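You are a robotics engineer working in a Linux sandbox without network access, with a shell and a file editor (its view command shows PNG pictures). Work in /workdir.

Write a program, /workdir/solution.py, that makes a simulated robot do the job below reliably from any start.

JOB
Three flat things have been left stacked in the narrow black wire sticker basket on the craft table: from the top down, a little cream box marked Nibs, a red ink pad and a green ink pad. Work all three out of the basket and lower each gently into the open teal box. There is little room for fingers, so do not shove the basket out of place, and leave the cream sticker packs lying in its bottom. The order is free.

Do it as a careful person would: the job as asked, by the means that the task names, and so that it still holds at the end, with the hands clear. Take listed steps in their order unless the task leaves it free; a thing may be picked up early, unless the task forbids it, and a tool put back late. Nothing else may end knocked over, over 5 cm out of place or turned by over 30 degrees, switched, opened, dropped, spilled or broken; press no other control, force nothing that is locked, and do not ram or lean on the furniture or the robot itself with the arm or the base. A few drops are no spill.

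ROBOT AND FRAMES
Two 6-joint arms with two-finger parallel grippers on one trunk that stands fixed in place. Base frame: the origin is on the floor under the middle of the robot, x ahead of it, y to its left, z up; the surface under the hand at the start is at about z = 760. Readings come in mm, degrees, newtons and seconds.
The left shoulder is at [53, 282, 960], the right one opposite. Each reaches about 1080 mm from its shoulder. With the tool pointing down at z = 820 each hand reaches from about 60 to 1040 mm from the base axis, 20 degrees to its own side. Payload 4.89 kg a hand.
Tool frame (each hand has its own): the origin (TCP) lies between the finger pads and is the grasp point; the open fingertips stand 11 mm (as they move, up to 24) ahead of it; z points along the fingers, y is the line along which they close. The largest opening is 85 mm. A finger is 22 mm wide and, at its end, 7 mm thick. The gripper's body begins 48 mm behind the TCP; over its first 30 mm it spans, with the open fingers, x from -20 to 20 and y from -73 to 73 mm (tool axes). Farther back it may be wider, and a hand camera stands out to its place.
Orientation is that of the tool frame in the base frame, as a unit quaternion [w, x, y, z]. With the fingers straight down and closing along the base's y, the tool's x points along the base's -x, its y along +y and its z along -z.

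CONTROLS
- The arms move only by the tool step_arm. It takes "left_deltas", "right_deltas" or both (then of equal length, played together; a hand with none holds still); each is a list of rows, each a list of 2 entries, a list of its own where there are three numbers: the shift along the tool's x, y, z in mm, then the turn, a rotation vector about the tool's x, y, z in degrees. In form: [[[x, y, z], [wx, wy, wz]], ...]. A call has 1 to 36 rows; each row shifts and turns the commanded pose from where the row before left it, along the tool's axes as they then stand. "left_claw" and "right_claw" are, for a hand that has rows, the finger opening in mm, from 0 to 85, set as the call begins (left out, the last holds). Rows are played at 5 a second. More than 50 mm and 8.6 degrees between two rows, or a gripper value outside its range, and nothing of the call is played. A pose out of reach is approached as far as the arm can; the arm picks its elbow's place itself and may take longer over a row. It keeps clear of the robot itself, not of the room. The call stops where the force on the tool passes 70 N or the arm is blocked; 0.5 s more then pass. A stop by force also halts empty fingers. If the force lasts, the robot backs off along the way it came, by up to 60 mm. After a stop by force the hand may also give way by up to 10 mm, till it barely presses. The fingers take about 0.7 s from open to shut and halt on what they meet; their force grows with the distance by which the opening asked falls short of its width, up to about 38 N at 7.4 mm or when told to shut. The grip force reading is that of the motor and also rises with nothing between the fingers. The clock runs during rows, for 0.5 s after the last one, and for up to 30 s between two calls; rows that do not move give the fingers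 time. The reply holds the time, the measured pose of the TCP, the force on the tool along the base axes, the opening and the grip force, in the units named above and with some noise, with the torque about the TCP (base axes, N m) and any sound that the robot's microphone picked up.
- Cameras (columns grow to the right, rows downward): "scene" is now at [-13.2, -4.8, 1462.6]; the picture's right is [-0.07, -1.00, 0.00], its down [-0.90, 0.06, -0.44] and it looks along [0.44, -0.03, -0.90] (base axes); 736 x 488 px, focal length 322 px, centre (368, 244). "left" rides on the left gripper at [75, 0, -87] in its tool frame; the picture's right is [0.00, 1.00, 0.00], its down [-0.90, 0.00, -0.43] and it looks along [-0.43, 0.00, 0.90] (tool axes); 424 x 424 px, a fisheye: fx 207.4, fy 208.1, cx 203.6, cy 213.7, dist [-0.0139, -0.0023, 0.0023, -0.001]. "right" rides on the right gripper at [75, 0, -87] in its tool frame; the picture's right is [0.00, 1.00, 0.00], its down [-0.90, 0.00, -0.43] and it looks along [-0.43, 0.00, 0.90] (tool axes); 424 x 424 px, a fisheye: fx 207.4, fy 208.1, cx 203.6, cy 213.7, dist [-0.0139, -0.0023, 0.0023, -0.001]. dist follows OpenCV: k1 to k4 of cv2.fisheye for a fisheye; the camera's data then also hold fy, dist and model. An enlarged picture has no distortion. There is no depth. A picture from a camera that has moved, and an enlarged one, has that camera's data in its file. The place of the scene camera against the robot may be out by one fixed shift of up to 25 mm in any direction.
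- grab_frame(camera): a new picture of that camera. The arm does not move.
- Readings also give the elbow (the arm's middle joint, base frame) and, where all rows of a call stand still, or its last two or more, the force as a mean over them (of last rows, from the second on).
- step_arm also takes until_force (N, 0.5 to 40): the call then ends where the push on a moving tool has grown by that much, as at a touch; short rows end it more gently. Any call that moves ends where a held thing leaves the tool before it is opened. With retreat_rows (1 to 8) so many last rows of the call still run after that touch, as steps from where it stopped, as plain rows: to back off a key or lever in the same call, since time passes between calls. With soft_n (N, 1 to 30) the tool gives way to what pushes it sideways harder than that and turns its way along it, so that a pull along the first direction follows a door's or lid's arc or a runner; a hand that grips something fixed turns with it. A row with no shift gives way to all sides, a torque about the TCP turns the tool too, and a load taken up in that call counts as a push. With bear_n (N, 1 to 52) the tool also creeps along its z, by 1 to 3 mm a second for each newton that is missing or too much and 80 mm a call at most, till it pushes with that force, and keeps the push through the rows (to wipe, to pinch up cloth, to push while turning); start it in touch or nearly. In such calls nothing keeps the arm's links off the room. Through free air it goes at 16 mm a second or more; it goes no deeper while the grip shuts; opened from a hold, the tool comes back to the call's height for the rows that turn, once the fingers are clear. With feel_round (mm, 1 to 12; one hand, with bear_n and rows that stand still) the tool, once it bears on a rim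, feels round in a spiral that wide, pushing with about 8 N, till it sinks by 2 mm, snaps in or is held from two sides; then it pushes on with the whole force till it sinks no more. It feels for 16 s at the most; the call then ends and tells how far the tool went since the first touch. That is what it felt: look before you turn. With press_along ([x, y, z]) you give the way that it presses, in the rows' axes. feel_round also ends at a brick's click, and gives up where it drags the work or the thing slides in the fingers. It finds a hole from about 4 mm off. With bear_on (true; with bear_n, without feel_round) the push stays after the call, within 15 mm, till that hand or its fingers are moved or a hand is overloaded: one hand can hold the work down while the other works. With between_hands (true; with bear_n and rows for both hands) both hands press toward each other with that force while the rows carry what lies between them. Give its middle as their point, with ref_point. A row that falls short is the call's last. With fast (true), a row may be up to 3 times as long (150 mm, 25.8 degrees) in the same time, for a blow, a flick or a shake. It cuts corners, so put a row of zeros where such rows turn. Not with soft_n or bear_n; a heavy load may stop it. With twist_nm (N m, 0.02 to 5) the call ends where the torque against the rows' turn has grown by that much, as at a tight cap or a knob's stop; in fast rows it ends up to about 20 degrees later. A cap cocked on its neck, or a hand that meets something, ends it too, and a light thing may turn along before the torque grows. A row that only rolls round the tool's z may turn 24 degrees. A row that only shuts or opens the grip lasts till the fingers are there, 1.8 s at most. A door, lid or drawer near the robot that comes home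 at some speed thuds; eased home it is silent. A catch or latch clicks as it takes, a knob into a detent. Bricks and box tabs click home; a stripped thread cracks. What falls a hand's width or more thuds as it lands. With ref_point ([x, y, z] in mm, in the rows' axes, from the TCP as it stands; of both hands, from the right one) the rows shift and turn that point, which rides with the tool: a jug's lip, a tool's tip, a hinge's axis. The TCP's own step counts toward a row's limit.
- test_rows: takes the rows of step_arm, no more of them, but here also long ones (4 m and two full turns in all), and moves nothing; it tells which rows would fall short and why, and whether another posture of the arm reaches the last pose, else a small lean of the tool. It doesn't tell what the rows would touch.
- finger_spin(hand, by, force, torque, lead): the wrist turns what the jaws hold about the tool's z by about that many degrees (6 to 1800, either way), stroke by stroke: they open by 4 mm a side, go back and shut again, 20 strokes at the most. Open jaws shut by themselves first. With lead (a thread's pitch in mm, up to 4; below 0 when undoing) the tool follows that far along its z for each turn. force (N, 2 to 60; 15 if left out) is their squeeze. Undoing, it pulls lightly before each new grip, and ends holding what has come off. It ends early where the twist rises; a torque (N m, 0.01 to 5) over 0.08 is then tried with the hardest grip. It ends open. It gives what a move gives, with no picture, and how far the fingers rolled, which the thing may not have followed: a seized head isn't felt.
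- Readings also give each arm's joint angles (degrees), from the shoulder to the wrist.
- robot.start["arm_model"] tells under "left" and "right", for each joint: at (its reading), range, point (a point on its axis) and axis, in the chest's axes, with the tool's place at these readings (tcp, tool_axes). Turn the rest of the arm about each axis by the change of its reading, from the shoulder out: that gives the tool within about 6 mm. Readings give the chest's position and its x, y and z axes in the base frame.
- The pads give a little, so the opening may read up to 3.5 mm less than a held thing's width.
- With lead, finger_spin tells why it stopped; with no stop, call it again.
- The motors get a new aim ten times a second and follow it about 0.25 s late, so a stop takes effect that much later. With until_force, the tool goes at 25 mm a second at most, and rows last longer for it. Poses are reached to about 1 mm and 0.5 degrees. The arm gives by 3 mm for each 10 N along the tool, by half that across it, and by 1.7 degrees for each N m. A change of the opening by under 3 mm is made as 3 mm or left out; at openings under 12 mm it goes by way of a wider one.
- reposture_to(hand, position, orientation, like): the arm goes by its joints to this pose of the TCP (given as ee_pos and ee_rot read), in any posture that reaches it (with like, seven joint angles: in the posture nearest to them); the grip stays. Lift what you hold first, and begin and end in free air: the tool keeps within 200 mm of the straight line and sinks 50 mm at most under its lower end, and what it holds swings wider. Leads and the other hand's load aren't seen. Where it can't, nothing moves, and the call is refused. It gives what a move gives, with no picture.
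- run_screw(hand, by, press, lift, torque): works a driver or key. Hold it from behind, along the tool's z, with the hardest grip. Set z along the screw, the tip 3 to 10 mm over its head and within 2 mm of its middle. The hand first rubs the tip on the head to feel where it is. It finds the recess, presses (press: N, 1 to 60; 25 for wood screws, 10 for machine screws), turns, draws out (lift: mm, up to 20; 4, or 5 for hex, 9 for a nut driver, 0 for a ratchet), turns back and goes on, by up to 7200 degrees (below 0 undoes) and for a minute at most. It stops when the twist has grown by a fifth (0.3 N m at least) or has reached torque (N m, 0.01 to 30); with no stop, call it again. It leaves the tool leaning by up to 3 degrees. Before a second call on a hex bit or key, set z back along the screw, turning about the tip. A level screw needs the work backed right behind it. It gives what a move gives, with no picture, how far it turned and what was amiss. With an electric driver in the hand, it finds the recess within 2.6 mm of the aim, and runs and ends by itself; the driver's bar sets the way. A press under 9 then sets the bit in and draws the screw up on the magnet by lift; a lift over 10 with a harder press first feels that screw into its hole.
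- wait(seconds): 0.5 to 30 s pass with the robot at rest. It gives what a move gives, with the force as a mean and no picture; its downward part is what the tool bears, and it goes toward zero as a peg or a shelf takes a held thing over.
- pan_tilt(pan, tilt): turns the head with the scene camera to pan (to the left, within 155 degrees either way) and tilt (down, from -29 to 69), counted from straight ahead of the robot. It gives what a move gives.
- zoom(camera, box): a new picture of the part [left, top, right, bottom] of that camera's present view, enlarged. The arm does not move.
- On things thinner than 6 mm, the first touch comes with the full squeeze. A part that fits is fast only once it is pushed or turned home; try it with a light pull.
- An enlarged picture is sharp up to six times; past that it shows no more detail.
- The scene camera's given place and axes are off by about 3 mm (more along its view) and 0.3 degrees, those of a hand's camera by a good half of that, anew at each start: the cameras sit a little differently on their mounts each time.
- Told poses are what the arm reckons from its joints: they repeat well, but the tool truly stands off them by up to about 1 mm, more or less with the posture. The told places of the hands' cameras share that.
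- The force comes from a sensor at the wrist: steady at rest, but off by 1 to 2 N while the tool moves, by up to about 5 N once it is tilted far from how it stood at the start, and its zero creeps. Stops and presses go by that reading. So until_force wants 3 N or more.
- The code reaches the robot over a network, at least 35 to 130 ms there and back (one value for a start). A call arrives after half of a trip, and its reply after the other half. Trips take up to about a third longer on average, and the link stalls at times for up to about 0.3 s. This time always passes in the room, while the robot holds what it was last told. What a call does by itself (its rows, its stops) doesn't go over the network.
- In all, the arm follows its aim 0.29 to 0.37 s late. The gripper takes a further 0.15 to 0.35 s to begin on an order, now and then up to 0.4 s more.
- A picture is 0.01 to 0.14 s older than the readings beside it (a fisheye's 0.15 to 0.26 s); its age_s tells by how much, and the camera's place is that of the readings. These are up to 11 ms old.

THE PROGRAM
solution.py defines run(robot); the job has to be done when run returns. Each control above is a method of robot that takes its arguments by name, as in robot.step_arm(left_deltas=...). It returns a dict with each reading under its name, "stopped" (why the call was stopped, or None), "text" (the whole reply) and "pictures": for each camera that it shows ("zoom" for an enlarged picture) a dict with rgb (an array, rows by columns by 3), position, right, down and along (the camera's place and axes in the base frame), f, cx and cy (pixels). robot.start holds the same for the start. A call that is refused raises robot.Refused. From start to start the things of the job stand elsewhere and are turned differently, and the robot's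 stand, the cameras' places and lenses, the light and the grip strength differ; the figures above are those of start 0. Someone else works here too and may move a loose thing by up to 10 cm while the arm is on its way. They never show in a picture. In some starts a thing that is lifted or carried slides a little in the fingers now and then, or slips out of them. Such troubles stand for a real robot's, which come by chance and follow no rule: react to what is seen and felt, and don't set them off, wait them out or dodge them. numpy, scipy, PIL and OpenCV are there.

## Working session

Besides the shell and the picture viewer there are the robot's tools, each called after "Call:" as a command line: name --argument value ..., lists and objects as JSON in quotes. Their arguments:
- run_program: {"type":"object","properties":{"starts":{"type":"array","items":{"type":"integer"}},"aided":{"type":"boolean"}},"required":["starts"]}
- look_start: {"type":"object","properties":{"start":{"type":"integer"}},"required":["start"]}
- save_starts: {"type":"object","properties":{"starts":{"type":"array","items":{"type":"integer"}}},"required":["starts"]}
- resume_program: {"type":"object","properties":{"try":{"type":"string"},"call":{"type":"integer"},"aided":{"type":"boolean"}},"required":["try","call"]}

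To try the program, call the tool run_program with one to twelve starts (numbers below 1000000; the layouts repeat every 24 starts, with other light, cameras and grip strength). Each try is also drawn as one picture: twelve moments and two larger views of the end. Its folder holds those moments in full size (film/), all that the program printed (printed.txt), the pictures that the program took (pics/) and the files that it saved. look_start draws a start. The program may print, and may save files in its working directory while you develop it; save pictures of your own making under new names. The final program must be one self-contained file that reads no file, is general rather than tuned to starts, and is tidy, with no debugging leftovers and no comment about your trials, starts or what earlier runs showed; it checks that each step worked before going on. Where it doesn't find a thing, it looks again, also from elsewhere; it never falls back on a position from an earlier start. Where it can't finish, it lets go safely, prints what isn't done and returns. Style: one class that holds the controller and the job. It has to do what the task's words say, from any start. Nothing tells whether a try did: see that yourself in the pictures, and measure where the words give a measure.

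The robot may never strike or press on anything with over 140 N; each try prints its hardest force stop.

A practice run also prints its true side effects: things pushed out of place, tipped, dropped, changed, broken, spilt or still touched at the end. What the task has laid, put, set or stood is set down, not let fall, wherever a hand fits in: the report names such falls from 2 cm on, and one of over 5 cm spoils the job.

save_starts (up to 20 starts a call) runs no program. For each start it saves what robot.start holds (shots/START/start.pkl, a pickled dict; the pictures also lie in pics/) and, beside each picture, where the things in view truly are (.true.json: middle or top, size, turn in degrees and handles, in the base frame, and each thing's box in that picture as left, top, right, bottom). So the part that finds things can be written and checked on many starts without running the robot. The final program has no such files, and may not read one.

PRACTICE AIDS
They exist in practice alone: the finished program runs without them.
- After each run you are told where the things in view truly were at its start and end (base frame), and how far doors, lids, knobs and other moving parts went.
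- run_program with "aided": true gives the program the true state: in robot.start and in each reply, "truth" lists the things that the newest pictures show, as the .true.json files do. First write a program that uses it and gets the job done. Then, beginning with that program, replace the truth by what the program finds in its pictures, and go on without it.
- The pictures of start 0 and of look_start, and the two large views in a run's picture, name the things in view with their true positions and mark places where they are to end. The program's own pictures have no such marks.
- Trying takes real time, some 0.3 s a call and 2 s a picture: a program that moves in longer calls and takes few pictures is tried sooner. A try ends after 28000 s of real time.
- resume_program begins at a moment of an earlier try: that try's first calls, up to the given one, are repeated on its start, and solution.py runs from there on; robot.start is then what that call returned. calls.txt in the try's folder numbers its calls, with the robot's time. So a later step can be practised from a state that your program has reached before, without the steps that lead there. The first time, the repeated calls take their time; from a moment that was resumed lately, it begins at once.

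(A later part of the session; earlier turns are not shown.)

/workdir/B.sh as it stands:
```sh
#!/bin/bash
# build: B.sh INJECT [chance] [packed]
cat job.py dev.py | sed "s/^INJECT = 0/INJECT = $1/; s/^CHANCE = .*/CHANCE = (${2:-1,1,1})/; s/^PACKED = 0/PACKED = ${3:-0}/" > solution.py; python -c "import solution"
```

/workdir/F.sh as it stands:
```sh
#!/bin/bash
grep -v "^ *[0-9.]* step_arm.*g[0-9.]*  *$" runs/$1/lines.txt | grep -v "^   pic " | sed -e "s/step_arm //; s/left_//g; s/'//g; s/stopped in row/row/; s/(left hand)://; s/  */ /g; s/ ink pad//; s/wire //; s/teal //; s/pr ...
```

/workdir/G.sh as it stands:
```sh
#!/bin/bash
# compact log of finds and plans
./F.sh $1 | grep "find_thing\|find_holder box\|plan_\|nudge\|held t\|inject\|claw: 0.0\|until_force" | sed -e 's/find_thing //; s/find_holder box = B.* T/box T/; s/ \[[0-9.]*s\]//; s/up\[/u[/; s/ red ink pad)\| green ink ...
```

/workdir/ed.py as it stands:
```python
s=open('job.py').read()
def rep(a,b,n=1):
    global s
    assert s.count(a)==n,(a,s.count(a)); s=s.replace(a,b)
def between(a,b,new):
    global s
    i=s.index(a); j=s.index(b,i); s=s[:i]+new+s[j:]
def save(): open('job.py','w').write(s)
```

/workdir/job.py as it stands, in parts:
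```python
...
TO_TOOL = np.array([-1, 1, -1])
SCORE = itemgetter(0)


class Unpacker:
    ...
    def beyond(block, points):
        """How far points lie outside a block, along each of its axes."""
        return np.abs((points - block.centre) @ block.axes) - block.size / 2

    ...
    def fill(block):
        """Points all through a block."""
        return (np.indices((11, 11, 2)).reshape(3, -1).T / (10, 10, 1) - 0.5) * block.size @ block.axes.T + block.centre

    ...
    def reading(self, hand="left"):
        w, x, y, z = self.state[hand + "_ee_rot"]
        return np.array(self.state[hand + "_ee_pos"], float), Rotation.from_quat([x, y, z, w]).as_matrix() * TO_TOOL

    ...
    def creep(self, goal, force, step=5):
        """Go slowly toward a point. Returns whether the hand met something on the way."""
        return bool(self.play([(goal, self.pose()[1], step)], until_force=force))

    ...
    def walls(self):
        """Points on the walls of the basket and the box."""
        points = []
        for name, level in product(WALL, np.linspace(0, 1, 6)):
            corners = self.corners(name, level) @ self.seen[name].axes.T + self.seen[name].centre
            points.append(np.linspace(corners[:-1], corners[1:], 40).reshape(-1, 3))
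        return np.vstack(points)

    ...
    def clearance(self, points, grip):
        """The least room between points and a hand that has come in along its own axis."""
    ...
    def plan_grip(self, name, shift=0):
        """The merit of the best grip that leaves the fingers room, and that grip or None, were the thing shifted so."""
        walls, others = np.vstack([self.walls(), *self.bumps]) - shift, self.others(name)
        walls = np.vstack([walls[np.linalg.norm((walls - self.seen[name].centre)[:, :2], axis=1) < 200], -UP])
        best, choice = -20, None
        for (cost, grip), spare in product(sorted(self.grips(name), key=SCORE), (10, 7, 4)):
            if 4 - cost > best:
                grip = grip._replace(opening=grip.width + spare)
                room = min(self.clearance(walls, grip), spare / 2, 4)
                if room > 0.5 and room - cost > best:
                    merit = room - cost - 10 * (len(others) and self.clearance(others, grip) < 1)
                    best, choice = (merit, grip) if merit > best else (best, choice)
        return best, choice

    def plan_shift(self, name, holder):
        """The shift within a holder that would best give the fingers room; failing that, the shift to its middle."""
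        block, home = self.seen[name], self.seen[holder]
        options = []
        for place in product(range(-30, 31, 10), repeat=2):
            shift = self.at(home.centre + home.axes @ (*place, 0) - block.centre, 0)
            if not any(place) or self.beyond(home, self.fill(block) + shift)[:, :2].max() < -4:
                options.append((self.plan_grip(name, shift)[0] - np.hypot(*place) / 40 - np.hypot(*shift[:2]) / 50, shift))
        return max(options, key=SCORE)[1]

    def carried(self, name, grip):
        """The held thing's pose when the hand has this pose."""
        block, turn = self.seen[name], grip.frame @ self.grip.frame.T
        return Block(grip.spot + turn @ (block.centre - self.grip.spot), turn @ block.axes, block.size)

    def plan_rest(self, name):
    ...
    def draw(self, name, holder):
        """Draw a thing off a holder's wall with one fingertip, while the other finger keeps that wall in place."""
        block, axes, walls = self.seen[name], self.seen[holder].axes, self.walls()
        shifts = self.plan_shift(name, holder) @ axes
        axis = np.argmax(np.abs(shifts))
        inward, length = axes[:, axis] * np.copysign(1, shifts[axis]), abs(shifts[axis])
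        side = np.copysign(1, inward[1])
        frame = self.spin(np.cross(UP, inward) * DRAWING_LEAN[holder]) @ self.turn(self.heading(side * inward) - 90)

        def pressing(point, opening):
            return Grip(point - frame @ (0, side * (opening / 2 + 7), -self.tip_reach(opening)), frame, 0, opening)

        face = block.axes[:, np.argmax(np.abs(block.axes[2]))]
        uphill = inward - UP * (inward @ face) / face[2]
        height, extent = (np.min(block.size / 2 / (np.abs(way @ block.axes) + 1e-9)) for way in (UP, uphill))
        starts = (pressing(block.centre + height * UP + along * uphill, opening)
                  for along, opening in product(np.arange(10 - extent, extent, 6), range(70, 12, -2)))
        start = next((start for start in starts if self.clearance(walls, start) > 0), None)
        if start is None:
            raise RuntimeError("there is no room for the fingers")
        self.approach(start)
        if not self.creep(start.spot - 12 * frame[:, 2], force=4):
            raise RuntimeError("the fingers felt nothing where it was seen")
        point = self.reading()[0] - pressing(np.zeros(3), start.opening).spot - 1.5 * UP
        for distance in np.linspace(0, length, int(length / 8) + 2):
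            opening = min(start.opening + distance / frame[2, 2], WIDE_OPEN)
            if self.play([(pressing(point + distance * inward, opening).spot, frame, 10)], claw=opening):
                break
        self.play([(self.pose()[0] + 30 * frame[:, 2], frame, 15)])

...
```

Call:
run_program --starts '[72,75,76,79]' --aided true

```text
start 72: the program ran to its end; ended at 266 s after 185 calls; force stops 0; side effects: none; picture: runs/041_start72/film.png
truly, at the start (base frame, mm): tin of nibs middle [370.0, 180.0, 830.0], turned 90.0 degrees; open gift box middle [449.0, -156.0, 800.0], turned 177.0 degrees; red ink pad middle [370.0, 180.0, 814.0], turned -180.0 degrees; green ink pad middle [370.0, 180.0, 799.0], turned -180.0 degrees; corner rounder lever middle [404.0, -354.0, 1082.0], turned to -0.0 degrees (shut 0.0, open 82.0); sage notebook middle [620.0, 179.0, 864.0], turned 128.0 degrees; corner rounder ram middle [422.0, -400.0, 987.0], slid to -0.0 (shut 0.0, open 70.0); sage notebook middle [610.0, 171.0, 864.0], turned 128.0 degrees; sage notebook middle [600.0, 164.0, 864.0], turned 128.0 degrees; thick notebook middle [655.0, 15.0, 877.0], turned 100.0 degrees; box of push pins middle [510.0, 210.0, 787.0], turned 95.0 degrees; wire easel middle [611.0, 172.0, 825.0], turned 128.0 degrees; corner rounder die middle [422.0, -400.0, 872.0], slid to -0.0 (shut 0.0, open 34.0); wire basket middle [375.0, 175.0, 795.0], turned 90.0 degrees; sticker pack middle [375.0, 175.0, 785.0], turned 90.0 degrees; sticker pack middle [375.0, 175.0, 771.0], turned 88.0 degrees
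truly, at the end (base frame, mm): tin of nibs middle [446.0, -158.0, 772.0], turned 15.0 degrees; open gift box middle [449.0, -156.0, 800.0], turned 177.0 degrees; red ink pad middle [449.0, -156.0, 787.0], turned 105.0 degrees; green ink pad middle [448.0, -157.0, 802.0], turned -75.0 degrees; thick notebook middle [655.0, 15.0, 877.0], turned 100.0 degrees; corner rounder lever middle [404.0, -354.0, 1082.0], turned to -0.0 degrees (shut 0.0, open 82.0); corner rounder ram middle [422.0, -400.0, 987.0], slid to -0.0 (shut 0.0, open 70.0); sage notebook middle [600.0, 164.0, 864.0], turned 128.0 degrees; corner rounder die middle [422.0, -400.0, 872.0], slid to -0.0 (shut 0.0, open 34.0); eyelet setter lever middle [394.0, -584.0, 1068.0], turned to -0.0 degrees (shut 0.0, open 82.0); sage notebook middle [610.0, 171.0, 864.0], turned 128.0 degrees; wire basket middle [379.0, 169.0, 795.0], turned 88.0 degrees; sage notebook middle [620.0, 179.0, 864.0], turned 128.0 degrees; sticker pack middle [376.0, 174.0, 785.0], turned 88.0 degrees; sticker pack middle [376.0, 175.0, 771.0], turned 86.0 degrees; corner rounder middle [419.0, -400.0, 869.0], turned 90.0 degrees
truly, parts that move: corner rounder lever turns from 0 (shut) to 82 (open) degrees: -0 at the start, -0 to -0 on the way, -0 at the end; corner rounder ram slides from 0 (shut) to 70 (open) mm: -0 at the start, -0 to -0 on the way, -0 at the end; corner rounder die slides from 0 (shut) to 34 (open) mm: -0 at the start, -0 to -0 on the way, -0 at the end; eyelet setter lever turns from 0 (shut) to 82 (open) degrees: -0 at the start, -0 to -0 on the way, -0 at the end; eyelet setter ram slides from 0 (shut) to 70 (open) mm: -0 at the start, -0 to -0 on the way, -0 at the end; eyelet setter die slides from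 0 (shut) to 34 (open) mm: -0 at the start, -0 to -0 on the way, -0 at the end
red ink pad: it slipped from the fingers; looking again
green ink pad: it slipped from the fingers; looking again
All three things lie in the teal box.
t 266.1 | t | r SHOVE[-29.  17.] | r | g SHOVE[ -5. -30.] | g

start 75: the program ran to its end; ended at 312 s after 212 calls; force stops 0; side effects: none; picture: runs/041_start75/film.png
truly, at the start (base frame, mm): tin of nibs middle [320.0, 130.0, 830.0], turned 90.0 degrees; open gift box middle [412.0, -163.0, 800.0], turned 90.0 degrees; red ink pad middle [320.0, 130.0, 814.0], turned -180.0 degrees; green ink pad middle [320.0, 130.0, 799.0], turned -180.0 degrees; corner rounder lever middle [354.0, -404.0, 1082.0], turned to -0.0 degrees (shut 0.0, open 82.0); sage notebook middle [570.0, 129.0, 864.0], turned 128.0 degrees; sage notebook middle [560.0, 121.0, 864.0], turned 128.0 degrees; sage notebook middle [550.0, 114.0, 864.0], turned 128.0 degrees; thick notebook middle [605.0, -35.0, 877.0], turned 100.0 degrees; corner rounder ram middle [372.0, -450.0, 987.0], slid to -0.0 (shut 0.0, open 70.0); wire easel middle [561.0, 122.0, 825.0], turned 128.0 degrees; box of push pins middle [460.0, 160.0, 787.0], turned 95.0 degrees; corner rounder die middle [372.0, -450.0, 872.0], slid to -0.0 (shut 0.0, open 34.0); corner rounder middle [369.0, -450.0, 869.0], turned 90.0 degrees; wire basket middle [325.0, 125.0, 795.0], turned 90.0 degrees; sticker pack middle [325.0, 125.0, 785.0], turned 90.0 degrees
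truly, at the end (base frame, mm): tin of nibs middle [411.0, -164.0, 772.0], turned 15.0 degrees; open gift box middle [412.0, -163.0, 800.0], turned 90.0 degrees; red ink pad middle [412.0, -181.0, 787.0], turned 91.0 degrees; green ink pad middle [413.0, -162.0, 802.0], turned 105.0 degrees; thick notebook middle [605.0, -35.0, 877.0], turned 100.0 degrees; sage notebook middle [550.0, 114.0, 864.0], turned 128.0 degrees; sage notebook middle [560.0, 121.0, 864.0], turned 128.0 degrees; sage notebook middle [570.0, 129.0, 864.0], turned 128.0 degrees; corner rounder lever middle [354.0, -404.0, 1082.0], turned to -0.0 degrees (shut 0.0, open 82.0); wire basket middle [332.0, 119.0, 795.0], turned 88.0 degrees; sticker pack middle [313.0, 134.0, 785.0], turned 89.0 degrees; box of push pins middle [460.0, 160.0, 787.0], turned 95.0 degrees; sticker pack middle [316.0, 130.0, 771.0], turned 87.0 degrees; wire easel middle [561.0, 122.0, 825.0], turned 128.0 degrees; corner rounder ram middle [372.0, -450.0, 987.0], slid to -0.0 (shut 0.0, open 70.0); corner rounder die middle [372.0, -450.0, 872.0], slid to -0.0 (shut 0.0, open 34.0)
truly, parts that move: corner rounder lever turns from 0 (shut) to 82 (open) degrees: -0 at the start, -0 to -0 on the way, -0 at the end; corner rounder ram slides from 0 (shut) to 70 (open) mm: -0 at the start, -0 to -0 on the way, -0 at the end; corner rounder die slides from 0 (shut) to 34 (open) mm: -0 at the start, -0 to -0 on the way, -0 at the end; eyelet setter lever turns from 0 (shut) to 82 (open) degrees: -0 at the start, -0 to -0 on the way, -0 at the end
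red ink pad: it slipped from the fingers; looking again
green ink pad: it slipped from the fingers; looking again
All three things lie in the teal box.
t 311.7 | t | r SHOVE[ -7. -19.] | r | g SHOVE[-29. -27.] | g

start 76: the program ran to its end; ended at 275 s after 198 calls; force stops 0; side effects: none; picture: runs/041_start76/film.png
truly, at the start (base frame, mm): tin of nibs middle [370.0, 80.0, 830.0], turned 90.0 degrees; open gift box middle [393.0, -173.0, 800.0], turned -68.0 degrees; red ink pad middle [370.0, 80.0, 814.0], turned -180.0 degrees; green ink pad middle [370.0, 80.0, 799.0], turned -180.0 degrees; corner rounder lever middle [404.0, -454.0, 1082.0], turned to -0.0 degrees (shut 0.0, open 82.0); sage notebook middle [620.0, 79.0, 864.0], turned 128.0 degrees; sage notebook middle [610.0, 71.0, 864.0], turned 128.0 degrees; sage notebook middle [600.0, 64.0, 864.0], turned 128.0 degrees; corner rounder ram middle [422.0, -500.0, 987.0], slid to -0.0 (shut 0.0, open 70.0); box of push pins middle [510.0, 110.0, 787.0], turned 95.0 degrees; thick notebook middle [655.0, -85.0, 877.0], turned 100.0 degrees; wire easel middle [611.0, 72.0, 825.0], turned 128.0 degrees; wire basket middle [375.0, 75.0, 795.0], turned 90.0 degrees; sticker pack middle [375.0, 75.0, 785.0], turned 90.0 degrees; corner rounder die middle [422.0, -500.0, 872.0], slid to -0.0 (shut 0.0, open 34.0); sticker pack middle [375.0, 75.0, 771.0], turned 88.0 degrees
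truly, at the end (base frame, mm): tin of nibs middle [390.0, -171.0, 772.0], turned 0.0 degrees; open gift box middle [393.0, -173.0, 800.0], turned -68.0 degrees; red ink pad middle [389.0, -174.0, 787.0], turned 90.0 degrees; green ink pad middle [391.0, -170.0, 802.0], turned -90.0 degrees; sticker pack middle [375.0, 69.0, 785.0], turned 91.0 degrees; wire basket middle [375.0, 77.0, 795.0], turned 90.0 degrees; thick notebook middle [655.0, -85.0, 877.0], turned 100.0 degrees; corner rounder lever middle [404.0, -454.0, 1082.0], turned to -0.0 degrees (shut 0.0, open 82.0); sticker pack middle [374.0, 71.0, 771.0], turned 88.0 degrees; sage notebook middle [600.0, 64.0, 864.0], turned 128.0 degrees; sage notebook middle [610.0, 71.0, 864.0], turned 128.0 degrees; sage notebook middle [620.0, 79.0, 864.0], turned 128.0 degrees; box of push pins middle [510.0, 110.0, 787.0], turned 95.0 degrees; corner rounder ram middle [422.0, -500.0, 987.0], slid to -0.0 (shut 0.0, open 70.0); wire easel middle [611.0, 72.0, 825.0], turned 128.0 degrees; eyelet setter lever middle [394.0, -684.0, 1068.0], turned to -0.0 degrees (shut 0.0, open 82.0)
truly, parts that move: corner rounder lever turns from 0 (shut) to 82 (open) degrees: -0 at the start, -0 to -0 on the way, -0 at the end; corner rounder ram slides from 0 (shut) to 70 (open) mm: -0 at the start, -0 to -0 on the way, -0 at the end; corner rounder die slides from 0 (shut) to 34 (open) mm: -0 at the start, -0 to -0 on the way, -0 at the end; eyelet setter lever turns from 0 (shut) to 82 (open) degrees: -0 at the start, -0 to -0 on the way, -0 at the end
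red ink pad: it slipped from the fingers; looking again
green ink pad: it slipped from the fingers; looking again
All three things lie in the teal box.
t 275.1 | t | r SHOVE[8. 9.] | r | g SHOVE[-27.  11.] | g

start 79: the program ran to its end; ended at 547 s after 358 calls; force stops 0; side effects: none; picture: runs/041_start79/film.png
truly, at the start (base frame, mm): tin of nibs middle [320.0, 130.0, 830.0], turned 90.0 degrees; open gift box middle [422.0, -175.0, 800.0], turned -145.0 degrees; red ink pad middle [320.0, 130.0, 814.0], turned -180.0 degrees; green ink pad middle [320.0, 130.0, 799.0], turned -180.0 degrees; corner rounder lever middle [354.0, -404.0, 1082.0], turned to -0.0 degrees (shut 0.0, open 82.0); thick notebook middle [605.0, -35.0, 877.0], turned 100.0 degrees; sage notebook middle [570.0, 129.0, 864.0], turned 128.0 degrees; sage notebook middle [560.0, 121.0, 864.0], turned 128.0 degrees; sage notebook middle [550.0, 114.0, 864.0], turned 128.0 degrees; corner rounder ram middle [372.0, -450.0, 987.0], slid to -0.0 (shut 0.0, open 70.0); box of push pins middle [460.0, 160.0, 787.0], turned 95.0 degrees; wire easel middle [561.0, 122.0, 825.0], turned 128.0 degrees; corner rounder die middle [372.0, -450.0, 872.0], slid to -0.0 (shut 0.0, open 34.0); wire basket middle [325.0, 125.0, 795.0], turned 90.0 degrees; sticker pack middle [325.0, 125.0, 785.0], turned 90.0 degrees; sticker pack middle [325.0, 125.0, 771.0], turned 88.0 degrees
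truly, at the end (base frame, mm): tin of nibs middle [423.0, -176.0, 772.0], turned 15.0 degrees; open gift box middle [422.0, -175.0, 800.0], turned -145.0 degrees; red ink pad middle [423.0, -175.0, 787.0], turned 105.0 degrees; green ink pad middle [422.0, -173.0, 802.0], turned 105.0 degrees; thick notebook middle [605.0, -35.0, 877.0], turned 100.0 degrees; sage notebook middle [550.0, 114.0, 864.0], turned 128.0 degrees; sage notebook middle [560.0, 121.0, 864.0], turned 128.0 degrees; corner rounder lever middle [354.0, -404.0, 1082.0], turned to -0.0 degrees (shut 0.0, open 82.0); sage notebook middle [570.0, 129.0, 864.0], turned 128.0 degrees; wire basket middle [338.0, 122.0, 795.0], turned 91.0 degrees; sticker pack middle [320.0, 125.0, 785.0], turned 93.0 degrees; corner rounder ram middle [372.0, -450.0, 987.0], slid to -0.0 (shut 0.0, open 70.0); sticker pack middle [322.0, 125.0, 771.0], turned 89.0 degrees; box of push pins middle [460.0, 160.0, 787.0], turned 95.0 degrees; wire easel middle [561.0, 122.0, 825.0], turned 128.0 degrees; corner rounder die middle [372.0, -450.0, 872.0], slid to -0.0 (shut 0.0, open 34.0)
truly, parts that move: corner rounder lever turns from 0 (shut) to 82 (open) degrees: -0 at the start, -0 to -0 on the way, -0 at the end; corner rounder ram slides from 0 (shut) to 70 (open) mm: -0 at the start, -0 to -0 on the way, -0 at the end; corner rounder die slides from 0 (shut) to 34 (open) mm: -0 at the start, -0 to -0 on the way, -0 at the end; eyelet setter lever turns from 0 (shut) to 82 (open) degrees: -0 at the start, -0 to -0 on the way, -0 at the end
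red ink pad: it slipped from the fingers; looking again
green ink pad: it slipped from the fingers; looking again
All three things lie in the teal box.
t 546.7 | t | r SHOVE[ 29. -24.] | r | g SHOVE[-29. -18.] | g
```

```bash
cd /workdir; for r in 041_start79 041_start75; do echo == $r; ./G.sh $r 170 | grep -v "^ box\|rest \|Nibs\|f3}\|f3.5" | sed -e 's/F\[[^]]*\]//; s/ u\[[^]]*\]//' | cut -c1-110 | sed -n 4,52p; done
```

```text
== 041_start79
 81.3 claw: 0.0} -> [320.5, 130.4, 820.5]  o72.0 g32.3 rel[-0.5 -0.4 -6.5] tilt0
 88.0 } -> [290.5, 106.4, 907.2]  o0.0 g18.4 injected 
 red (B[287.7 104.2 811.5] y-2.4 t0) s0.72 T[287, 104, 814] y178 t0
 grip red (-20 None)
 green (B[320.5 131. 795.2] y0.2 t0) s0.53 T[320, 130, 799] y-180 t0
 red (B[287.5 104.1 811.7] y-2.4 t0) s0.74 T[288, 104, 814] y178 t0
 grip red (-20 None)
 shift red [39.12 20.66 0. ]
 130.4 f4} -> [254.1, 104.2, 844.0]  o19.5 g0.1 row 13 
 red (B[330. 104.4 810.7] y-1.0 t0) s0.72 T[329, 104, 814] y179 t0
 red (B[329.3 104.5 811.2] y-0.9 t0) s0.78 T[329, 104, 814] y179 t0
 grip red (-20 None)
 shift red [-3.53 20.63 0. ]
 168.6 f4} -> [329.7, 80.1, 844.5]  o15.6 g0.0 row 13 
 red (B[329.4 119.5 811.8] y-0.9 t0) s0.85 T[329, 119, 814] y179 t0
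 grip red (13.19 G[329.4 119.5 820.7] y-1 z[-0. -0. 1.] w72.0 o82.0)
 199.9 claw: 0.0} -> [329.4, 119.9, 821.7]  o72.0 g32.9 rel[-0.4 0.1 -7.7] tilt0
 red (B[ 423.6 -174.4 785. ] y105.1 t0) s0.87 T[423, -174, 787] y105 t0
 green (B[363.8 143.3 795.4] y0.3 t0) s0.83 T[361, 142, 799] y-180 t0
 green (B[363.1 142.7 795.7] y0.4 t0) s0.88 T[361, 142, 799] y-180 t0
 grip green (-20 None)
 shift green [-37.28 -18.75 0. ]
 245.3 f4} -> [393.6, 142.7, 843.5]  o19.5 g0.0 row 14 
 green (B[363.6 143. 795.6] y0.4 t0) s0.89 T[362, 142, 799] y-180 t0
 grip green (-20 None)
 shift green [-37.37 -18.44 0. ]
 281.8 f4} -> [395.8, 143.2, 833.1]  o16.4 g0.1 row 16 
 green (B[329.3 143.7 795.6] y-0.0 t0) s0.86 T[328, 143, 799] y180 t0
 green (B[329.1 143.3 794.7] y-0.1 t0) s0.87 T[328, 143, 799] y180 t0
 grip green (-20 None)
 shift green [ 0.75 -19.38 0. ]
 321.7 f4} -> [328.9, 165.9, 832.7]  o13.5 g0.0 row 16 
 green (B[329. 127.3 795.8] y0.6 t0) s0.87 T[328, 127, 799] y-179 t0
 grip green (11.99 G[329. 127.3 807. ] y1 z[ 0. -0. 1.] w72.0 o82.0)
 354.3 claw: 0.0} -> [328.2, 127.1, 807.3]  o72.0 g32.1 rel[-0.2 -0.1 -8.3] tilt0
 360.7 } -> [356.8, 109.0, 908.3]  o0.0 g24.5 injected 
 green (B[359.2 109.7 794.7] y-1.6 t0) s0.88 T[357, 110, 799] y178 t0
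 grip green (-20 None)
 shift green [-28.37 17.86 0. ]
 383.9 f4} -> [401.1, 110.1, 843.9]  o15.6 g0.0 row 14 
 green (B[360.2 109.8 795.8] y-1.2 t0) s0.88 T[359, 110, 799] y178 t0
 grip green (-20 None)
 shift green [-28.65 17.93 0. ]
 417.6 f4} -> [402.3, 110.2, 843.4]  o16.1 g0.1 row 14 
 green (B[361.7 109.7 795.5] y-1.1 t0) s0.89 T[360, 110, 799] y179 t0
 grip green (-20 None)
 shift green [-28.47 17.68 0. ]
 452.7 f4} -> [405.7, 110.0, 832.8]  o15.6 g0.6 row 16 
 green (B[339.2 108.9 795.6] y-0.9 t0) s0.88 T[338, 109, 799] y179 t0
== 041_start75
 78.0 claw: 0.0} -> [320.0, 131.7, 821.0]  o71.9 g33.6 rel[ 0. 0.3 -7. ] tilt0
 84.7 } -> [326.5, 112.6, 908.1]  o0.0 g27.8 injected 
 red (B[328.3 109.2 811.1] y8.1 t0) s0.77 T[327, 109, 814] y-172 t0
 grip red (9.51 G[358. 113.4 820.8] y8 z[ 0. -0. 1.] w72.0 o76.0)
 107.5 claw: 0.0} -> [359.1, 113.4, 822.0]  o72.5 g33.4 rel[-32.1 -5.4 -8. ] tilt0
 red (B[ 412.2 -180.3 785.4] y91.1 t0) s0.79 T[412, -181, 787] y91 t0
 red (B[ 413. -180.6 784.4] y91.3 t0) s0.81 T[412, -181, 787] y91 t0
 green (B[321.6 129.3 795. ] y-0.7 t0) s0.85 T[321, 128, 799] y179 t0
 grip green (11.71 G[321.6 129.3 807. ] y-1 z[0. 0. 1.] w72.0 o82.0)
 152.6 claw: 0.0} -> [321.8, 130.0, 808.0]  o71.9 g33.1 rel[-0.8 0. -9. ] tilt0
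 158.9 } -> [350.1, 102.2, 908.9]  o0.0 g28.0 injected 
 green (B[350.4 105.2 796.4] y0.8 t0) s0.87 T[350, 105, 799] y-179 t0
 grip green (-20 None)
 green (B[350.6 105.4 794.8] y0.9 t0) s0.85 T[350, 105, 799] y-179 t0
 grip green (-20 None)
 shift green [-24.26 20.21 0. ]
 196.3 f4} -> [399.3, 105.1, 832.6]  o13.3 g0.0 row 16 
 green (B[329.5 105.4 796. ] y0.7 t0) s0.85 T[329, 105, 799] y-179 t0
 green (B[329.5 105.1 795.8] y0.9 t0) s0.85 T[329, 105, 799] y-179 t0
 grip green (-20 None)
 shift green [ 2.5 19.32 0. ]
 232.5 f4} -> [328.8, 83.4, 843.5]  o15.9 g0.0 row 14 
 green (B[329.7 104.2 795.2] y1.0 t0) s0.86 T[329, 104, 799] y-179 t0
 grip green (-20 None)
 shift green [ 2.5 19.89 0. ]
 261.7 f4} -> [329.6, 81.0, 832.9]  o13.6 g0.0 row 16 
 green (B[329.5 120.3 795.2] y1.7 t0) s0.83 T[329, 120, 799] y-179 t0
 grip green (11.99 G[329.5 120.3 807.1] y2 z[ 0. -0. 1.] w72.0 o82.0)
 293.8 claw: 0.0} -> [329.3, 120.2, 808.1]  o71.9 g33.3 rel[-1.3 -0.2 -9.1] tilt0
 green (B[ 413.8 -160.8 799.6] y105.6 t0) s0.84 T[413, -162, 802] y105 t0
```

```bash
cd /workdir; python - <<'E'
exec(open('ed.py').read())
between('''    def plan_shift(self''','''    def carried(''','''    def plan_shift(self, name, holder):
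        """The shift off one of a holder's walls that best gives the fingers room, or else the longest to its middle."""
        block, home = self.seen[name], self.seen[holder]
        options = []
        for axis, place in product((0, 1), range(-30, 31, 10)):
            way = home.axes[:, axis]
            length = (home.centre - block.centre) @ way + place
            merit, grip = self.plan_grip(name, length * way)
            if grip and self.beyond(home, self.fill(block) + length * way)[:, axis].max() < -4:
                options.append((merit - abs(place) / 40 - abs(length) / 50, length * way))
            elif not place:
                options.append((HOPELESS + abs(length) / 50, length * way))
        return max(options, key=SCORE)[1]

''')
rep('''        best, choice = -20, None
''','''        best, choice = HOPELESS, None
''')
rep('''SCORE = itemgetter(0)
''','''SCORE, HOPELESS = itemgetter(0), -20
''')
rep('''        block, axes, walls = self.seen[name], self.seen[holder].axes, self.walls()
        shifts = self.plan_shift(name, holder) @ axes
        axis = np.argmax(np.abs(shifts))
        inward, length = axes[:, axis] * np.copysign(1, shifts[axis]), abs(shifts[axis])
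''','''        block, walls, shift = self.seen[name], self.walls(), self.plan_shift(name, holder)
        length = np.linalg.norm(shift)
        inward = shift / length
''')
rep('''if self.clearance(walls, start) > 0), None)''','''if self.clearance(walls, start) > 2), None)''')
rep('''        if not self.creep(start.spot - 12 * frame[:, 2], force=4):
            raise RuntimeError("the fingers felt nothing where it was seen")
''','''        if not self.creep(start.spot - 12 * frame[:, 2], force=4) or self.reading()[0][2] > start.spot[2] + 8:
            raise RuntimeError("the fingers did not feel it where it was seen")
''')
save()
E
./B.sh 101 0,1,1 0
```

```text
(no output)
```

Call:
run_program --starts '[73,77,79,82]' --aided true

```text
start 73: the program ran to its end; ended at 320 s after 232 calls; force stops 0; side effects: none; picture: runs/042_start73/film.png
truly, at the start (base frame, mm): tin of nibs middle [370.0, 130.0, 830.0], turned 90.0 degrees; open gift box middle [422.0, -86.0, 800.0], turned -94.0 degrees; red ink pad middle [370.0, 130.0, 814.0], turned -180.0 degrees; green ink pad middle [370.0, 130.0, 799.0], turned -180.0 degrees; thick notebook middle [655.0, -35.0, 877.0], turned 100.0 degrees; sage notebook middle [620.0, 129.0, 864.0], turned 128.0 degrees; sage notebook middle [610.0, 121.0, 864.0], turned 128.0 degrees; sage notebook middle [600.0, 114.0, 864.0], turned 128.0 degrees; corner rounder lever middle [404.0, -404.0, 1082.0], turned to -0.0 degrees (shut 0.0, open 82.0); box of push pins middle [510.0, 160.0, 787.0], turned 95.0 degrees; wire easel middle [611.0, 122.0, 825.0], turned 128.0 degrees; corner rounder ram middle [422.0, -450.0, 987.0], slid to -0.0 (shut 0.0, open 70.0); corner rounder die middle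 [422.0, -450.0, 872.0], slid to -0.0 (shut 0.0, open 34.0)
truly, at the end (base frame, mm): tin of nibs middle [422.0, -89.0, 772.0], turned 15.0 degrees; open gift box middle [422.0, -86.0, 800.0], turned -94.0 degrees; red ink pad middle [420.0, -88.0, 787.0], turned 105.0 degrees; green ink pad middle [422.0, -89.0, 802.0], turned 106.0 degrees; sage notebook middle [600.0, 114.0, 864.0], turned 128.0 degrees; thick notebook middle [655.0, -35.0, 877.0], turned 100.0 degrees; wire basket middle [375.0, 121.0, 795.0], turned 90.0 degrees; sticker pack middle [376.0, 127.0, 785.0], turned 89.0 degrees; sage notebook middle [610.0, 121.0, 864.0], turned 128.0 degrees; sticker pack middle [375.0, 130.0, 771.0], turned 87.0 degrees; sage notebook middle [620.0, 129.0, 864.0], turned 128.0 degrees; box of push pins middle [510.0, 160.0, 787.0], turned 95.0 degrees; corner rounder lever middle [404.0, -404.0, 1082.0], turned to -0.0 degrees (shut 0.0, open 82.0); wire easel middle [611.0, 122.0, 825.0], turned 128.0 degrees; corner rounder ram middle [422.0, -450.0, 987.0], slid to -0.0 (shut 0.0, open 70.0); eyelet setter lever middle [394.0, -634.0, 1068.0], turned to -0.0 degrees (shut 0.0, open 82.0)
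truly, parts that move: corner rounder lever turns from 0 (shut) to 82 (open) degrees: -0 at the start, -0 to -0 on the way, -0 at the end; corner rounder ram slides from 0 (shut) to 70 (open) mm: -0 at the start, -0 to -0 on the way, -0 at the end; corner rounder die slides from 0 (shut) to 34 (open) mm: -0 at the start, -0 to -0 on the way, -0 at the end; eyelet setter lever turns from 0 (shut) to 82 (open) degrees: -0 at the start, -0 to -0 on the way, -0 at the end; eyelet setter ram slides from 0 (shut) to 70 (open) mm: -0 at the start, -0 to -0 on the way, -0 at the end
red ink pad: it slipped from the fingers; looking again
red ink pad: a finger met something on the way down; looking again
green ink pad: it slipped from the fingers; looking again
All three things lie in the teal box.
t 319.5 | t slide6@874 | r SHOVE[ 1. 19.] | r slide8@874 | g SHOVE[  4. -24.] | g

start 77: the program ran to its end; ended at 324 s after 238 calls; force stops 0; side effects: none; picture: runs/042_start77/film.png
truly, at the start (base frame, mm): tin of nibs middle [320.0, 130.0, 830.0], turned 90.0 degrees; open gift box middle [350.0, -90.0, 800.0], turned 30.0 degrees; red ink pad middle [320.0, 130.0, 814.0], turned -180.0 degrees; green ink pad middle [320.0, 130.0, 799.0], turned -180.0 degrees; thick notebook middle [605.0, -35.0, 877.0], turned 100.0 degrees; corner rounder lever middle [354.0, -404.0, 1082.0], turned to -0.0 degrees (shut 0.0, open 82.0); corner rounder ram middle [372.0, -450.0, 987.0], slid to -0.0 (shut 0.0, open 70.0); sage notebook middle [550.0, 114.0, 864.0], turned 128.0 degrees; memo pad middle [700.0, -390.0, 764.0], turned 86.0 degrees; sage notebook middle [560.0, 121.0, 864.0], turned 128.0 degrees; sage notebook middle [570.0, 129.0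, 864.0], turned 128.0 degrees; corner rounder die middle [372.0, -450.0, 872.0], slid to -0.0 (shut 0.0, open 34.0); wire easel middle [561.0, 122.0, 825.0], turned 128.0 degrees; corner rounder middle [369.0, -450.0, 869.0], turned 90.0 degrees; box of push pins middle [460.0, 160.0, 787.0], turned 95.0 degrees; memo pad middle [710.0, -500.0, 764.0], turned 89.0 degrees
truly, at the end (base frame, mm): tin of nibs middle [349.0, -93.0, 772.0], turned 0.0 degrees; open gift box middle [350.0, -90.0, 800.0], turned 30.0 degrees; red ink pad middle [350.0, -93.0, 787.0], turned 105.0 degrees; green ink pad middle [349.0, -94.0, 802.0], turned 105.0 degrees; sticker pack middle [325.0, 116.0, 785.0], turned 90.0 degrees; wire basket middle [325.0, 126.0, 795.0], turned 90.0 degrees; sticker pack middle [325.0, 117.0, 771.0], turned 88.0 degrees; sage notebook middle [550.0, 114.0, 864.0], turned 128.0 degrees; thick notebook middle [605.0, -35.0, 877.0], turned 100.0 degrees; sage notebook middle [560.0, 121.0, 864.0], turned 128.0 degrees; sage notebook middle [570.0, 129.0, 864.0], turned 128.0 degrees; box of push pins middle [460.0, 160.0, 787.0], turned 95.0 degrees; corner rounder lever middle [354.0, -404.0, 1082.0], turned to -0.0 degrees (shut 0.0, open 82.0); wire easel middle [561.0, 122.0, 825.0], turned 128.0 degrees; corner rounder ram middle [372.0, -450.0, 987.0], slid to -0.0 (shut 0.0, open 70.0); eyelet setter lever middle [344.0, -634.0, 1068.0], turned to -0.0 degrees (shut 0.0, open 82.0)
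truly, parts that move: corner rounder lever turns from 0 (shut) to 82 (open) degrees: -0 at the start, -0 to -0 on the way, -0 at the end; corner rounder ram slides from 0 (shut) to 70 (open) mm: -0 at the start, -0 to -0 on the way, -0 at the end; corner rounder die slides from 0 (shut) to 34 (open) mm: -0 at the start, -0 to -0 on the way, -0 at the end; eyelet setter lever turns from 0 (shut) to 82 (open) degrees: -0 at the start, -0 to -0 on the way, -0 at the end
red ink pad: it slipped from the fingers; looking again
red ink pad: a finger met something on the way down; looking again
red ink pad: it slipped from the fingers; looking again
green ink pad: it slipped from the fingers; looking again
All three things lie in the teal box.
t 324.3 | t | r SHOVE[-14. -21.] | r LEFT@[333. 124. 874.] | r slide6@874 | g SHOVE[12. 12.] | g

start 79: the program ran to its end; ended at 312 s after 204 calls; force stops 0; side effects: none; picture: runs/042_start79/film.png
truly, at the start (base frame, mm): tin of nibs middle [320.0, 130.0, 830.0], turned 90.0 degrees; open gift box middle [422.0, -175.0, 800.0], turned -145.0 degrees; red ink pad middle [320.0, 130.0, 814.0], turned -180.0 degrees; green ink pad middle [320.0, 130.0, 799.0], turned -180.0 degrees; corner rounder lever middle [354.0, -404.0, 1082.0], turned to -0.0 degrees (shut 0.0, open 82.0); thick notebook middle [605.0, -35.0, 877.0], turned 100.0 degrees; sage notebook middle [570.0, 129.0, 864.0], turned 128.0 degrees; sage notebook middle [560.0, 121.0, 864.0], turned 128.0 degrees; sage notebook middle [550.0, 114.0, 864.0], turned 128.0 degrees; corner rounder ram middle [372.0, -450.0, 987.0], slid to -0.0 (shut 0.0, open 70.0); box of push pins middle [460.0, 160.0, 787.0], turned 95.0 degrees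; wire easel middle [561.0, 122.0, 825.0], turned 128.0 degrees; corner rounder die middle [372.0, -450.0, 872.0], slid to -0.0 (shut 0.0, open 34.0); wire basket middle [325.0, 125.0, 795.0], turned 90.0 degrees; sticker pack middle [325.0, 125.0, 785.0], turned 90.0 degrees; sticker pack middle [325.0, 125.0, 771.0], turned 88.0 degrees
truly, at the end (base frame, mm): tin of nibs middle [423.0, -176.0, 772.0], turned 15.0 degrees; open gift box middle [422.0, -175.0, 800.0], turned -145.0 degrees; red ink pad middle [421.0, -174.0, 787.0], turned 105.0 degrees; green ink pad middle [423.0, -172.0, 802.0], turned 105.0 degrees; thick notebook middle [605.0, -35.0, 877.0], turned 100.0 degrees; sage notebook middle [550.0, 114.0, 864.0], turned 128.0 degrees; sage notebook middle [560.0, 121.0, 864.0], turned 128.0 degrees; corner rounder lever middle [354.0, -404.0, 1082.0], turned to -0.0 degrees (shut 0.0, open 82.0); sage notebook middle [570.0, 129.0, 864.0], turned 128.0 degrees; wire basket middle [326.0, 122.0, 795.0], turned 89.0 degrees; sticker pack middle [326.0, 131.0, 785.0], turned 90.0 degrees; corner rounder ram middle [372.0, -450.0, 987.0], slid to -0.0 (shut 0.0, open 70.0); box of push pins middle [460.0, 160.0, 787.0], turned 95.0 degrees; wire easel middle [561.0, 122.0, 825.0], turned 128.0 degrees; sticker pack middle [326.0, 132.0, 771.0], turned 88.0 degrees; corner rounder die middle [372.0, -450.0, 872.0], slid to -0.0 (shut 0.0, open 34.0)
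truly, parts that move: corner rounder lever turns from 0 (shut) to 82 (open) degrees: -0 at the start, -0 to -0 on the way, -0 at the end; corner rounder ram slides from 0 (shut) to 70 (open) mm: -0 at the start, -0 to -0 on the way, -0 at the end; corner rounder die slides from 0 (shut) to 34 (open) mm: -0 at the start, -0 to -0 on the way, -0 at the end; eyelet setter lever turns from 0 (shut) to 82 (open) degrees: -0 at the start, -0 to -0 on the way, -0 at the end
red ink pad: it slipped from the fingers; looking again
green ink pad: it slipped from the fingers; looking again
All three things lie in the teal box.
t 312.2 | t | r SHOVE[-13.  17.] | r | g SHOVE[ -4. -25.] | g

start 82: the program ran to its end; ended at 281 s after 205 calls; force stops 0; side effects: none; picture: runs/042_start82/film.png
truly, at the start (base frame, mm): tin of nibs middle [320.0, 130.0, 830.0], turned 90.0 degrees; open gift box middle [402.0, -86.0, 800.0], turned 21.0 degrees; red ink pad middle [320.0, 130.0, 814.0], turned -180.0 degrees; green ink pad middle [320.0, 130.0, 799.0], turned -180.0 degrees; thick notebook middle [605.0, -35.0, 877.0], turned 100.0 degrees; corner rounder lever middle [354.0, -404.0, 1082.0], turned to -0.0 degrees (shut 0.0, open 82.0); sage notebook middle [570.0, 129.0, 864.0], turned 128.0 degrees; sage notebook middle [560.0, 121.0, 864.0], turned 128.0 degrees; sage notebook middle [550.0, 114.0, 864.0], turned 128.0 degrees; corner rounder ram middle [372.0, -450.0, 987.0], slid to -0.0 (shut 0.0, open 70.0); wire easel middle [561.0, 122.0, 825.0], turned 128.0 degrees; corner rounder die middle [372.0, -450.0, 872.0], slid to -0.0 (shut 0.0, open 34.0); box of push pins middle [460.0, 160.0, 787.0], turned 95.0 degrees; corner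 rounder middle [369.0, -450.0, 869.0], turned 90.0 degrees; memo pad middle [700.0, -390.0, 764.0], turned 86.0 degrees
truly, at the end (base frame, mm): tin of nibs middle [399.0, -88.0, 772.0], turned 15.0 degrees; open gift box middle [402.0, -86.0, 800.0], turned 21.0 degrees; red ink pad middle [401.0, -87.0, 787.0], turned 105.0 degrees; green ink pad middle [401.0, -88.0, 802.0], turned 105.0 degrees; thick notebook middle [605.0, -35.0, 877.0], turned 100.0 degrees; sage notebook middle [550.0, 114.0, 864.0], turned 128.0 degrees; sage notebook middle [560.0, 121.0, 864.0], turned 128.0 degrees; sage notebook middle [570.0, 129.0, 864.0], turned 128.0 degrees; wire basket middle [325.0, 125.0, 795.0], turned 90.0 degrees; sticker pack middle [325.0, 130.0, 785.0], turned 91.0 degrees; box of push pins middle [460.0, 160.0, 787.0], turned 95.0 degrees; sticker pack middle [325.0, 133.0, 771.0], turned 88.0 degrees; wire easel middle [561.0, 122.0, 825.0], turned 128.0 degrees; corner rounder lever middle [354.0, -404.0, 1082.0], turned to -0.0 degrees (shut 0.0, open 82.0); corner rounder ram middle [372.0, -450.0, 987.0], slid to -0.0 (shut 0.0, open 70.0); eyelet setter lever middle [344.0, -634.0, 1068.0], turned to -0.0 degrees (shut 0.0, open 82.0)
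truly, parts that move: corner rounder lever turns from 0 (shut) to 82 (open) degrees: -0 at the start, -0 to -0 on the way, -0 at the end; corner rounder ram slides from 0 (shut) to 70 (open) mm: -0 at the start, -0 to -0 on the way, -0 at the end; corner rounder die slides from 0 (shut) to 34 (open) mm: -0 at the start, -0 to -0 on the way, -0 at the end; eyelet setter lever turns from 0 (shut) to 82 (open) degrees: -0 at the start, -0 to -0 on the way, -0 at the end
red ink pad: it slipped from the fingers; looking again
red ink pad: it slipped from the fingers; looking again
green ink pad: it slipped from the fingers; looking again
All three things lie in the teal box.
t 281.4 | t | r SHOVE[-5.  8.] | r LEFT@[323. 128. 873.] | r | g SHOVE[ 19. -27.] | g
```

```bash
cd /workdir; for r in 042_start73 042_start77; do echo == $r; ./G.sh $r 170 | grep -v "^ box\|rest \|Nibs\|f3}\|f3.5" | sed -e 's/F\[[^]]*\]//; s/ u\[[^]]*\]//' | cut -c1-110 | sed -n 5,36p; done; ./F.sh 042_start73 | grep "basket" | sed -n 5,14p | cut -c1-120
```

```text
== 042_start73
 83.5 } -> [366.8, 150.0, 908.2]  o0.0 g15.1 injected 
 red (B[368.9 143.9 811.8] y174.2 t0) s0.81 T[370, 143, 814] y174 t0
 grip red (-20 None)
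 green (None None) T[370, 130, 799] y180 t0
 green (None None) T[370, 130, 799] y180 t0
 green (None None) T[370, 130, 799] y180 t0
 green (None None) T[370, 130, 799] y180 t0
 green (None None) T[370, 130, 799] y180 t0
 red (B[369.1 144.1 812.1] y174.2 t0) s0.82 T[370, 143, 814] y174 t0
 grip red (4.62 G[401.4 140.8 823.8] y-6 z[ 0.26 -0.03 0.97] w72.0 o76.0)
 150.0 f5} -> [405.5, 140.1, 839.7]  o75.9 g0.5 row 13 
 red (B[368.7 143.4 812.5] y174.1 t0) s0.76 T[370, 143, 814] y174 t0
 red (B[368.7 143.3 812.7] y173.9 t0) s0.80 T[370, 143, 814] y174 t0
 grip red (-20 None)
 shift red [ -0.04 -18.85 -0. ]
 174.4 f4} -> [369.1, 167.2, 848.3]  o16.5 g0.0 row 13 
 red (B[368.9 126.8 812.3] y173.9 t0) s0.84 T[370, 126, 814] y174 t0
 grip red (13.15 G[368.9 126.8 821.3] y-6 z[-0. -0. 1.] w72.0 o82.0)
 204.2 claw: 0.0} -> [369.1, 126.2, 822.3]  o71.9 g20.5 rel[ 0.9 -0.2 -8.3] tilt0
 red (B[418.2 -88.5 786.2] y104.7 t0) s0.85 T[420, -88, 787] y105 t0
 green (B[370. 117. 794.4] y-0.4 t0) s0.82 T[371, 116, 799] y180 t0
 grip green (7.49 G[370. 117. 811.] y-0 z[-0. -0. 1.] w72.0 o79.0)
 243.9 claw: 0.0} -> [370.0, 117.5, 811.1]  o71.9 g21.1 rel[ 1. -0.5 -12.1] tilt0
 250.8 } -> [365.0, 93.7, 912.2]  o0.0 g17.2 injected 
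 green (B[365.3 104.9 794.1] y-1.1 t0) s0.85 T[366, 105, 799] y179 t0
 grip green (-20 None)
 shift green [ 0.04 19.26 0. ]
 271.4 f4} -> [365.0, 82.9, 833.2]  o13.2 g0.0 row 16 
 green (B[364.7 121.1 794.7] y-1.0 t0) s0.81 T[365, 121, 799] y179 t0
 grip green (11.99 G[364.7 121.1 807.5] y-1 z[0. 0. 1.] w72.0 o82.0)
 302.1 claw: 0.0} -> [364.3, 121.4, 808.5]  o71.9 g21.4 rel[ 1.7 -0.4 -9.5] tilt0
 green (B[422. -88.8 801.5] y105.9 t0) s0.84 T[422, -89, 802] y106 t0
== 042_start77
 80.1 } -> [333.1, 108.6, 909.2]  o0.0 g28.4 injected 
 red (B[333.6 107.1 812.3] y0.6 t0) s0.82 T[334, 109, 814] y-179 t0
 grip red (-20 None)
 green (B[320.1 128.5 795.9] y0.1 t0) s0.50 T[320, 130, 799] y-180 t0
 red (B[333.7 107. 812.7] y0.6 t0) s0.83 T[334, 109, 814] y-179 t0
 grip red (4.03 G[353.7 107.2 826.3] y1 z[ 0. -0. 1.] w72.0 o76.0)
 116.9 f5} -> [353.6, 107.5, 839.1]  o76.0 g0.2 row 13 
 red (B[333.8 107.2 812.2] y0.6 t0) s0.82 T[334, 109, 814] y-179 t0
 grip red (-20 None)
 shift red [ 0.03 16.41 0. ]
 135.3 f4} -> [333.4, 82.3, 846.0]  o16.8 g0.1 row 13 
 red (B[332.9 124.2 813.2] y1.0 t0) s0.81 T[334, 126, 814] y-179 t0
 grip red (13.19 G[332.9 124.2 821.4] y1 z[ 0. -0. 1.] w72.0 o82.0)
 162.7 claw: 0.0} -> [333.3, 124.2, 822.7]  o72.0 g38.4 rel[ 0.7 0.8 -8.7] tilt0
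 164.7 } -> [333.4, 124.0, 873.8]  o26.0 g1.8 row 7 the held t 
 red (B[333.5 128.3 812.5] y159.8 t0) s0.82 T[334, 130, 814] y160 t0
 grip red (13.03 G[333.5 128.3 821.8] y-20 z[0. 0. 1.] w72.0 o82.0)
 188.4 claw: 0.0} -> [333.8, 128.5, 823.0]  o72.0 g38.4 rel[ 0.2 0.5 -9. ] tilt0
 red (B[349.9 -94.9 785.5] y105.0 t0) s0.86 T[350, -93, 787] y105 t0
 green (B[319.5 140.3 794.8] y-0.9 t0) s0.88 T[320, 141, 799] y179 t0
 grip green (-20 None)
 shift green [-1.000e-02 -1.528e+01 -0.000e+00]
 223.7 f4} -> [319.3, 163.6, 833.8]  o15.6 g0.2 row 16 
 green (B[319.2 125.1 794.6] y-0.9 t0) s0.84 T[319, 126, 799] y179 t0
 grip green (11.99 G[319.2 125.1 807.8] y-1 z[-0. -0. 1.] w72.0 o82.0)
 252.2 claw: 0.0} -> [318.6, 125.1, 808.4]  o72.0 g38.5 rel[ 0.4 -0.1 -9.4] tilt0
 258.3 } -> [306.6, 137.1, 909.1]  o0.0 g31.6 injected 
 green (B[306.7 140.3 795.8] y4.5 t0) s0.85 T[307, 142, 799] y-175 t0
 grip green (-20 None)
 shift green [ -0.02 -16.43 -0. ]
 278.0 f4} -> [306.2, 164.0, 833.7]  o16.4 g0.0 row 16 
 green (B[306.6 127. 795.3] y4.8 t0) s0.83 T[307, 129, 799] y-175 t0
 find_holder basket = B[374.3 125.5 797.8] y-0.0 t0 up[0. 0. 1.] T[375, 125, 795] y90 t0 [0.14s]
 find_holder basket = B[374.4 126.4 796.9] y-0.1 t0 up[0. 0. 1.] T[375, 125, 795] y90 t0 [0.13s]
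 find_holder basket = B[374. 125.3 796.9] y-0.1 t0 up[0. 0. 1.] T[375, 125, 795] y90 t0 [0.12s]
 find_holder basket = B[374.7 125.8 796.9] y-0.1 t0 up[0. 0. 1.] T[375, 125, 795] y90 t0 [0.13s]
 find_holder basket = B[374.2 124.5 796.9] y-0.1 t0 up[0. 0. 1.] T[375, 125, 795] y90 t0 [0.13s]
 find_holder basket = B[374.1 125. 796.9] y-0.1 t0 up[0. 0. 1.] T[375, 125, 795] y90 t0 [0.13s]
 find_holder basket = B[374.3 126.2 796.9] y-0.1 t0 up[0. 0. 1.] T[375, 125, 795] y90 t0 [0.14s]
 find_holder basket = B[375.5 124.1 796.9] y-0.1 t0 up[0. 0. 1.] T[375, 123, 795] y90 t0 [0.13s]
 find_holder basket = B[374.5 121.9 796.9] y0.0 t0 up[0. 0. 1.] T[375, 121, 795] y90 t0 [0.11s]
```

```bash
cd /workdir; awk 'length>120 {print FILENAME":"FNR": "length}' job.py; grep -n "def plan_rest" job.py; sed -n '/def plan_rest/,/handling/p' job.py; python - <<'E'
import ast,re
src=open('job.py').read(); t=ast.parse(src)
names=[n.name for n in ast.walk(t) if isinstance(n,ast.FunctionDef)]+[x.id for n in t.body if isinstance(n,ast.Assign) for tt in n.targets for x in ast.walk(tt) if isinstance(x,ast.Name)]
print([n for n in names if len(re.findall(r'\b'+n+r'\b',src))<2])
for f in ast.walk(t):
    if isinstance(f,ast.FunctionDef):
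        st={n.id for n in ast.walk(f) if isinstance(n,ast.Name) and isinstance(n.ctx,ast.Store)}|{a.arg for a in f.args.args}
        ld={n.id for n in ast.walk(f) if isinstance(n,ast.Name) and isinstance(n.ctx,ast.Load)}
        if st-ld-{'_'}: print(f.name,st-ld)
E
```

```text
job.py:321: 122
job.py:547: 122
job.py:760: 121
job.py:788: 122
job.py:789: 122
610:    def plan_rest(self, name):
    def plan_rest(self, name):
        """The hand's pose that lays the held thing in the box, level and well borne, with room for the fingers.

        The thing is to travel end first: if it slips out on the way, it can then be taken by the same two faces.
        """
        box, walls, others = self.seen[BOX], self.walls(), self.others(name)
        points = np.vstack([walls, others])
        points = points[self.beyond(box, points)[:, :2].max(1) < 5]
        slant = self.slant(self.grip.frame.T @ self.seen[name].axes)
        askew, course = np.linalg.norm(slant), self.heading(box.centre - self.seen[BASKET].centre)
        leans = {min(lean, askew) for lean in range(-36 if askew > ON_EDGE else 0, MOST_LEAN, 12)}
        options = []
        for lean, yaw, shift in product(leans, range(-105, 106, 15), product(range(-40, 41, 20), repeat=2)):
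            frame = self.turn(yaw) @ self.spin(slant * lean / (askew + 1e-9))
            thing = self.carried(name, self.grip._replace(spot=np.zeros(3), frame=frame))
            centre = self.at(box.centre + box.axes @ (*shift, 0), 0)
            thing, spot = thing._replace(centre=centre), centre - thing.centre
            body = self.fill(thing)
            margin = -self.beyond(box, body)[:, :2].max() - 3
            if margin < 6 or frame[0, 2] > 0.1 or frame[1, 2] < -0.2:
                continue
            body = np.vstack([centre, body[::6]])
            below = np.linalg.norm(body[:, None, :2] - others[:, :2], axis=2) < 7
            ground = np.where(below, others[:, 2], 0).max(1, initial=self.bottom(box) + BOX_FLOOR)
            rest = Grip(spot + (ground - body[:, 2]).max() * UP, frame, self.grip.width, self.grip.width + 9)
            cost = ((ground.max() - ground[0]) / 2 + (ground.max() - ground.mean()) / 2 + np.hypot(*shift) / 10
                    + self.tilt(thing.axes) / 4 + 10 * (self.tilt(thing.axes) > ON_EDGE)
                    + 3 * max(3 - self.clearance(points, rest), 0)
                    + abs((yaw - course + 90) % 180 - 90) / 15 + abs(yaw - self.heading(self.grip.frame[:, 0])) / 200)
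            options.append((cost, rest))
        return min(options, key=SCORE)[1]

    # ---------------------------------------------------------------- handling
['__init__']
```

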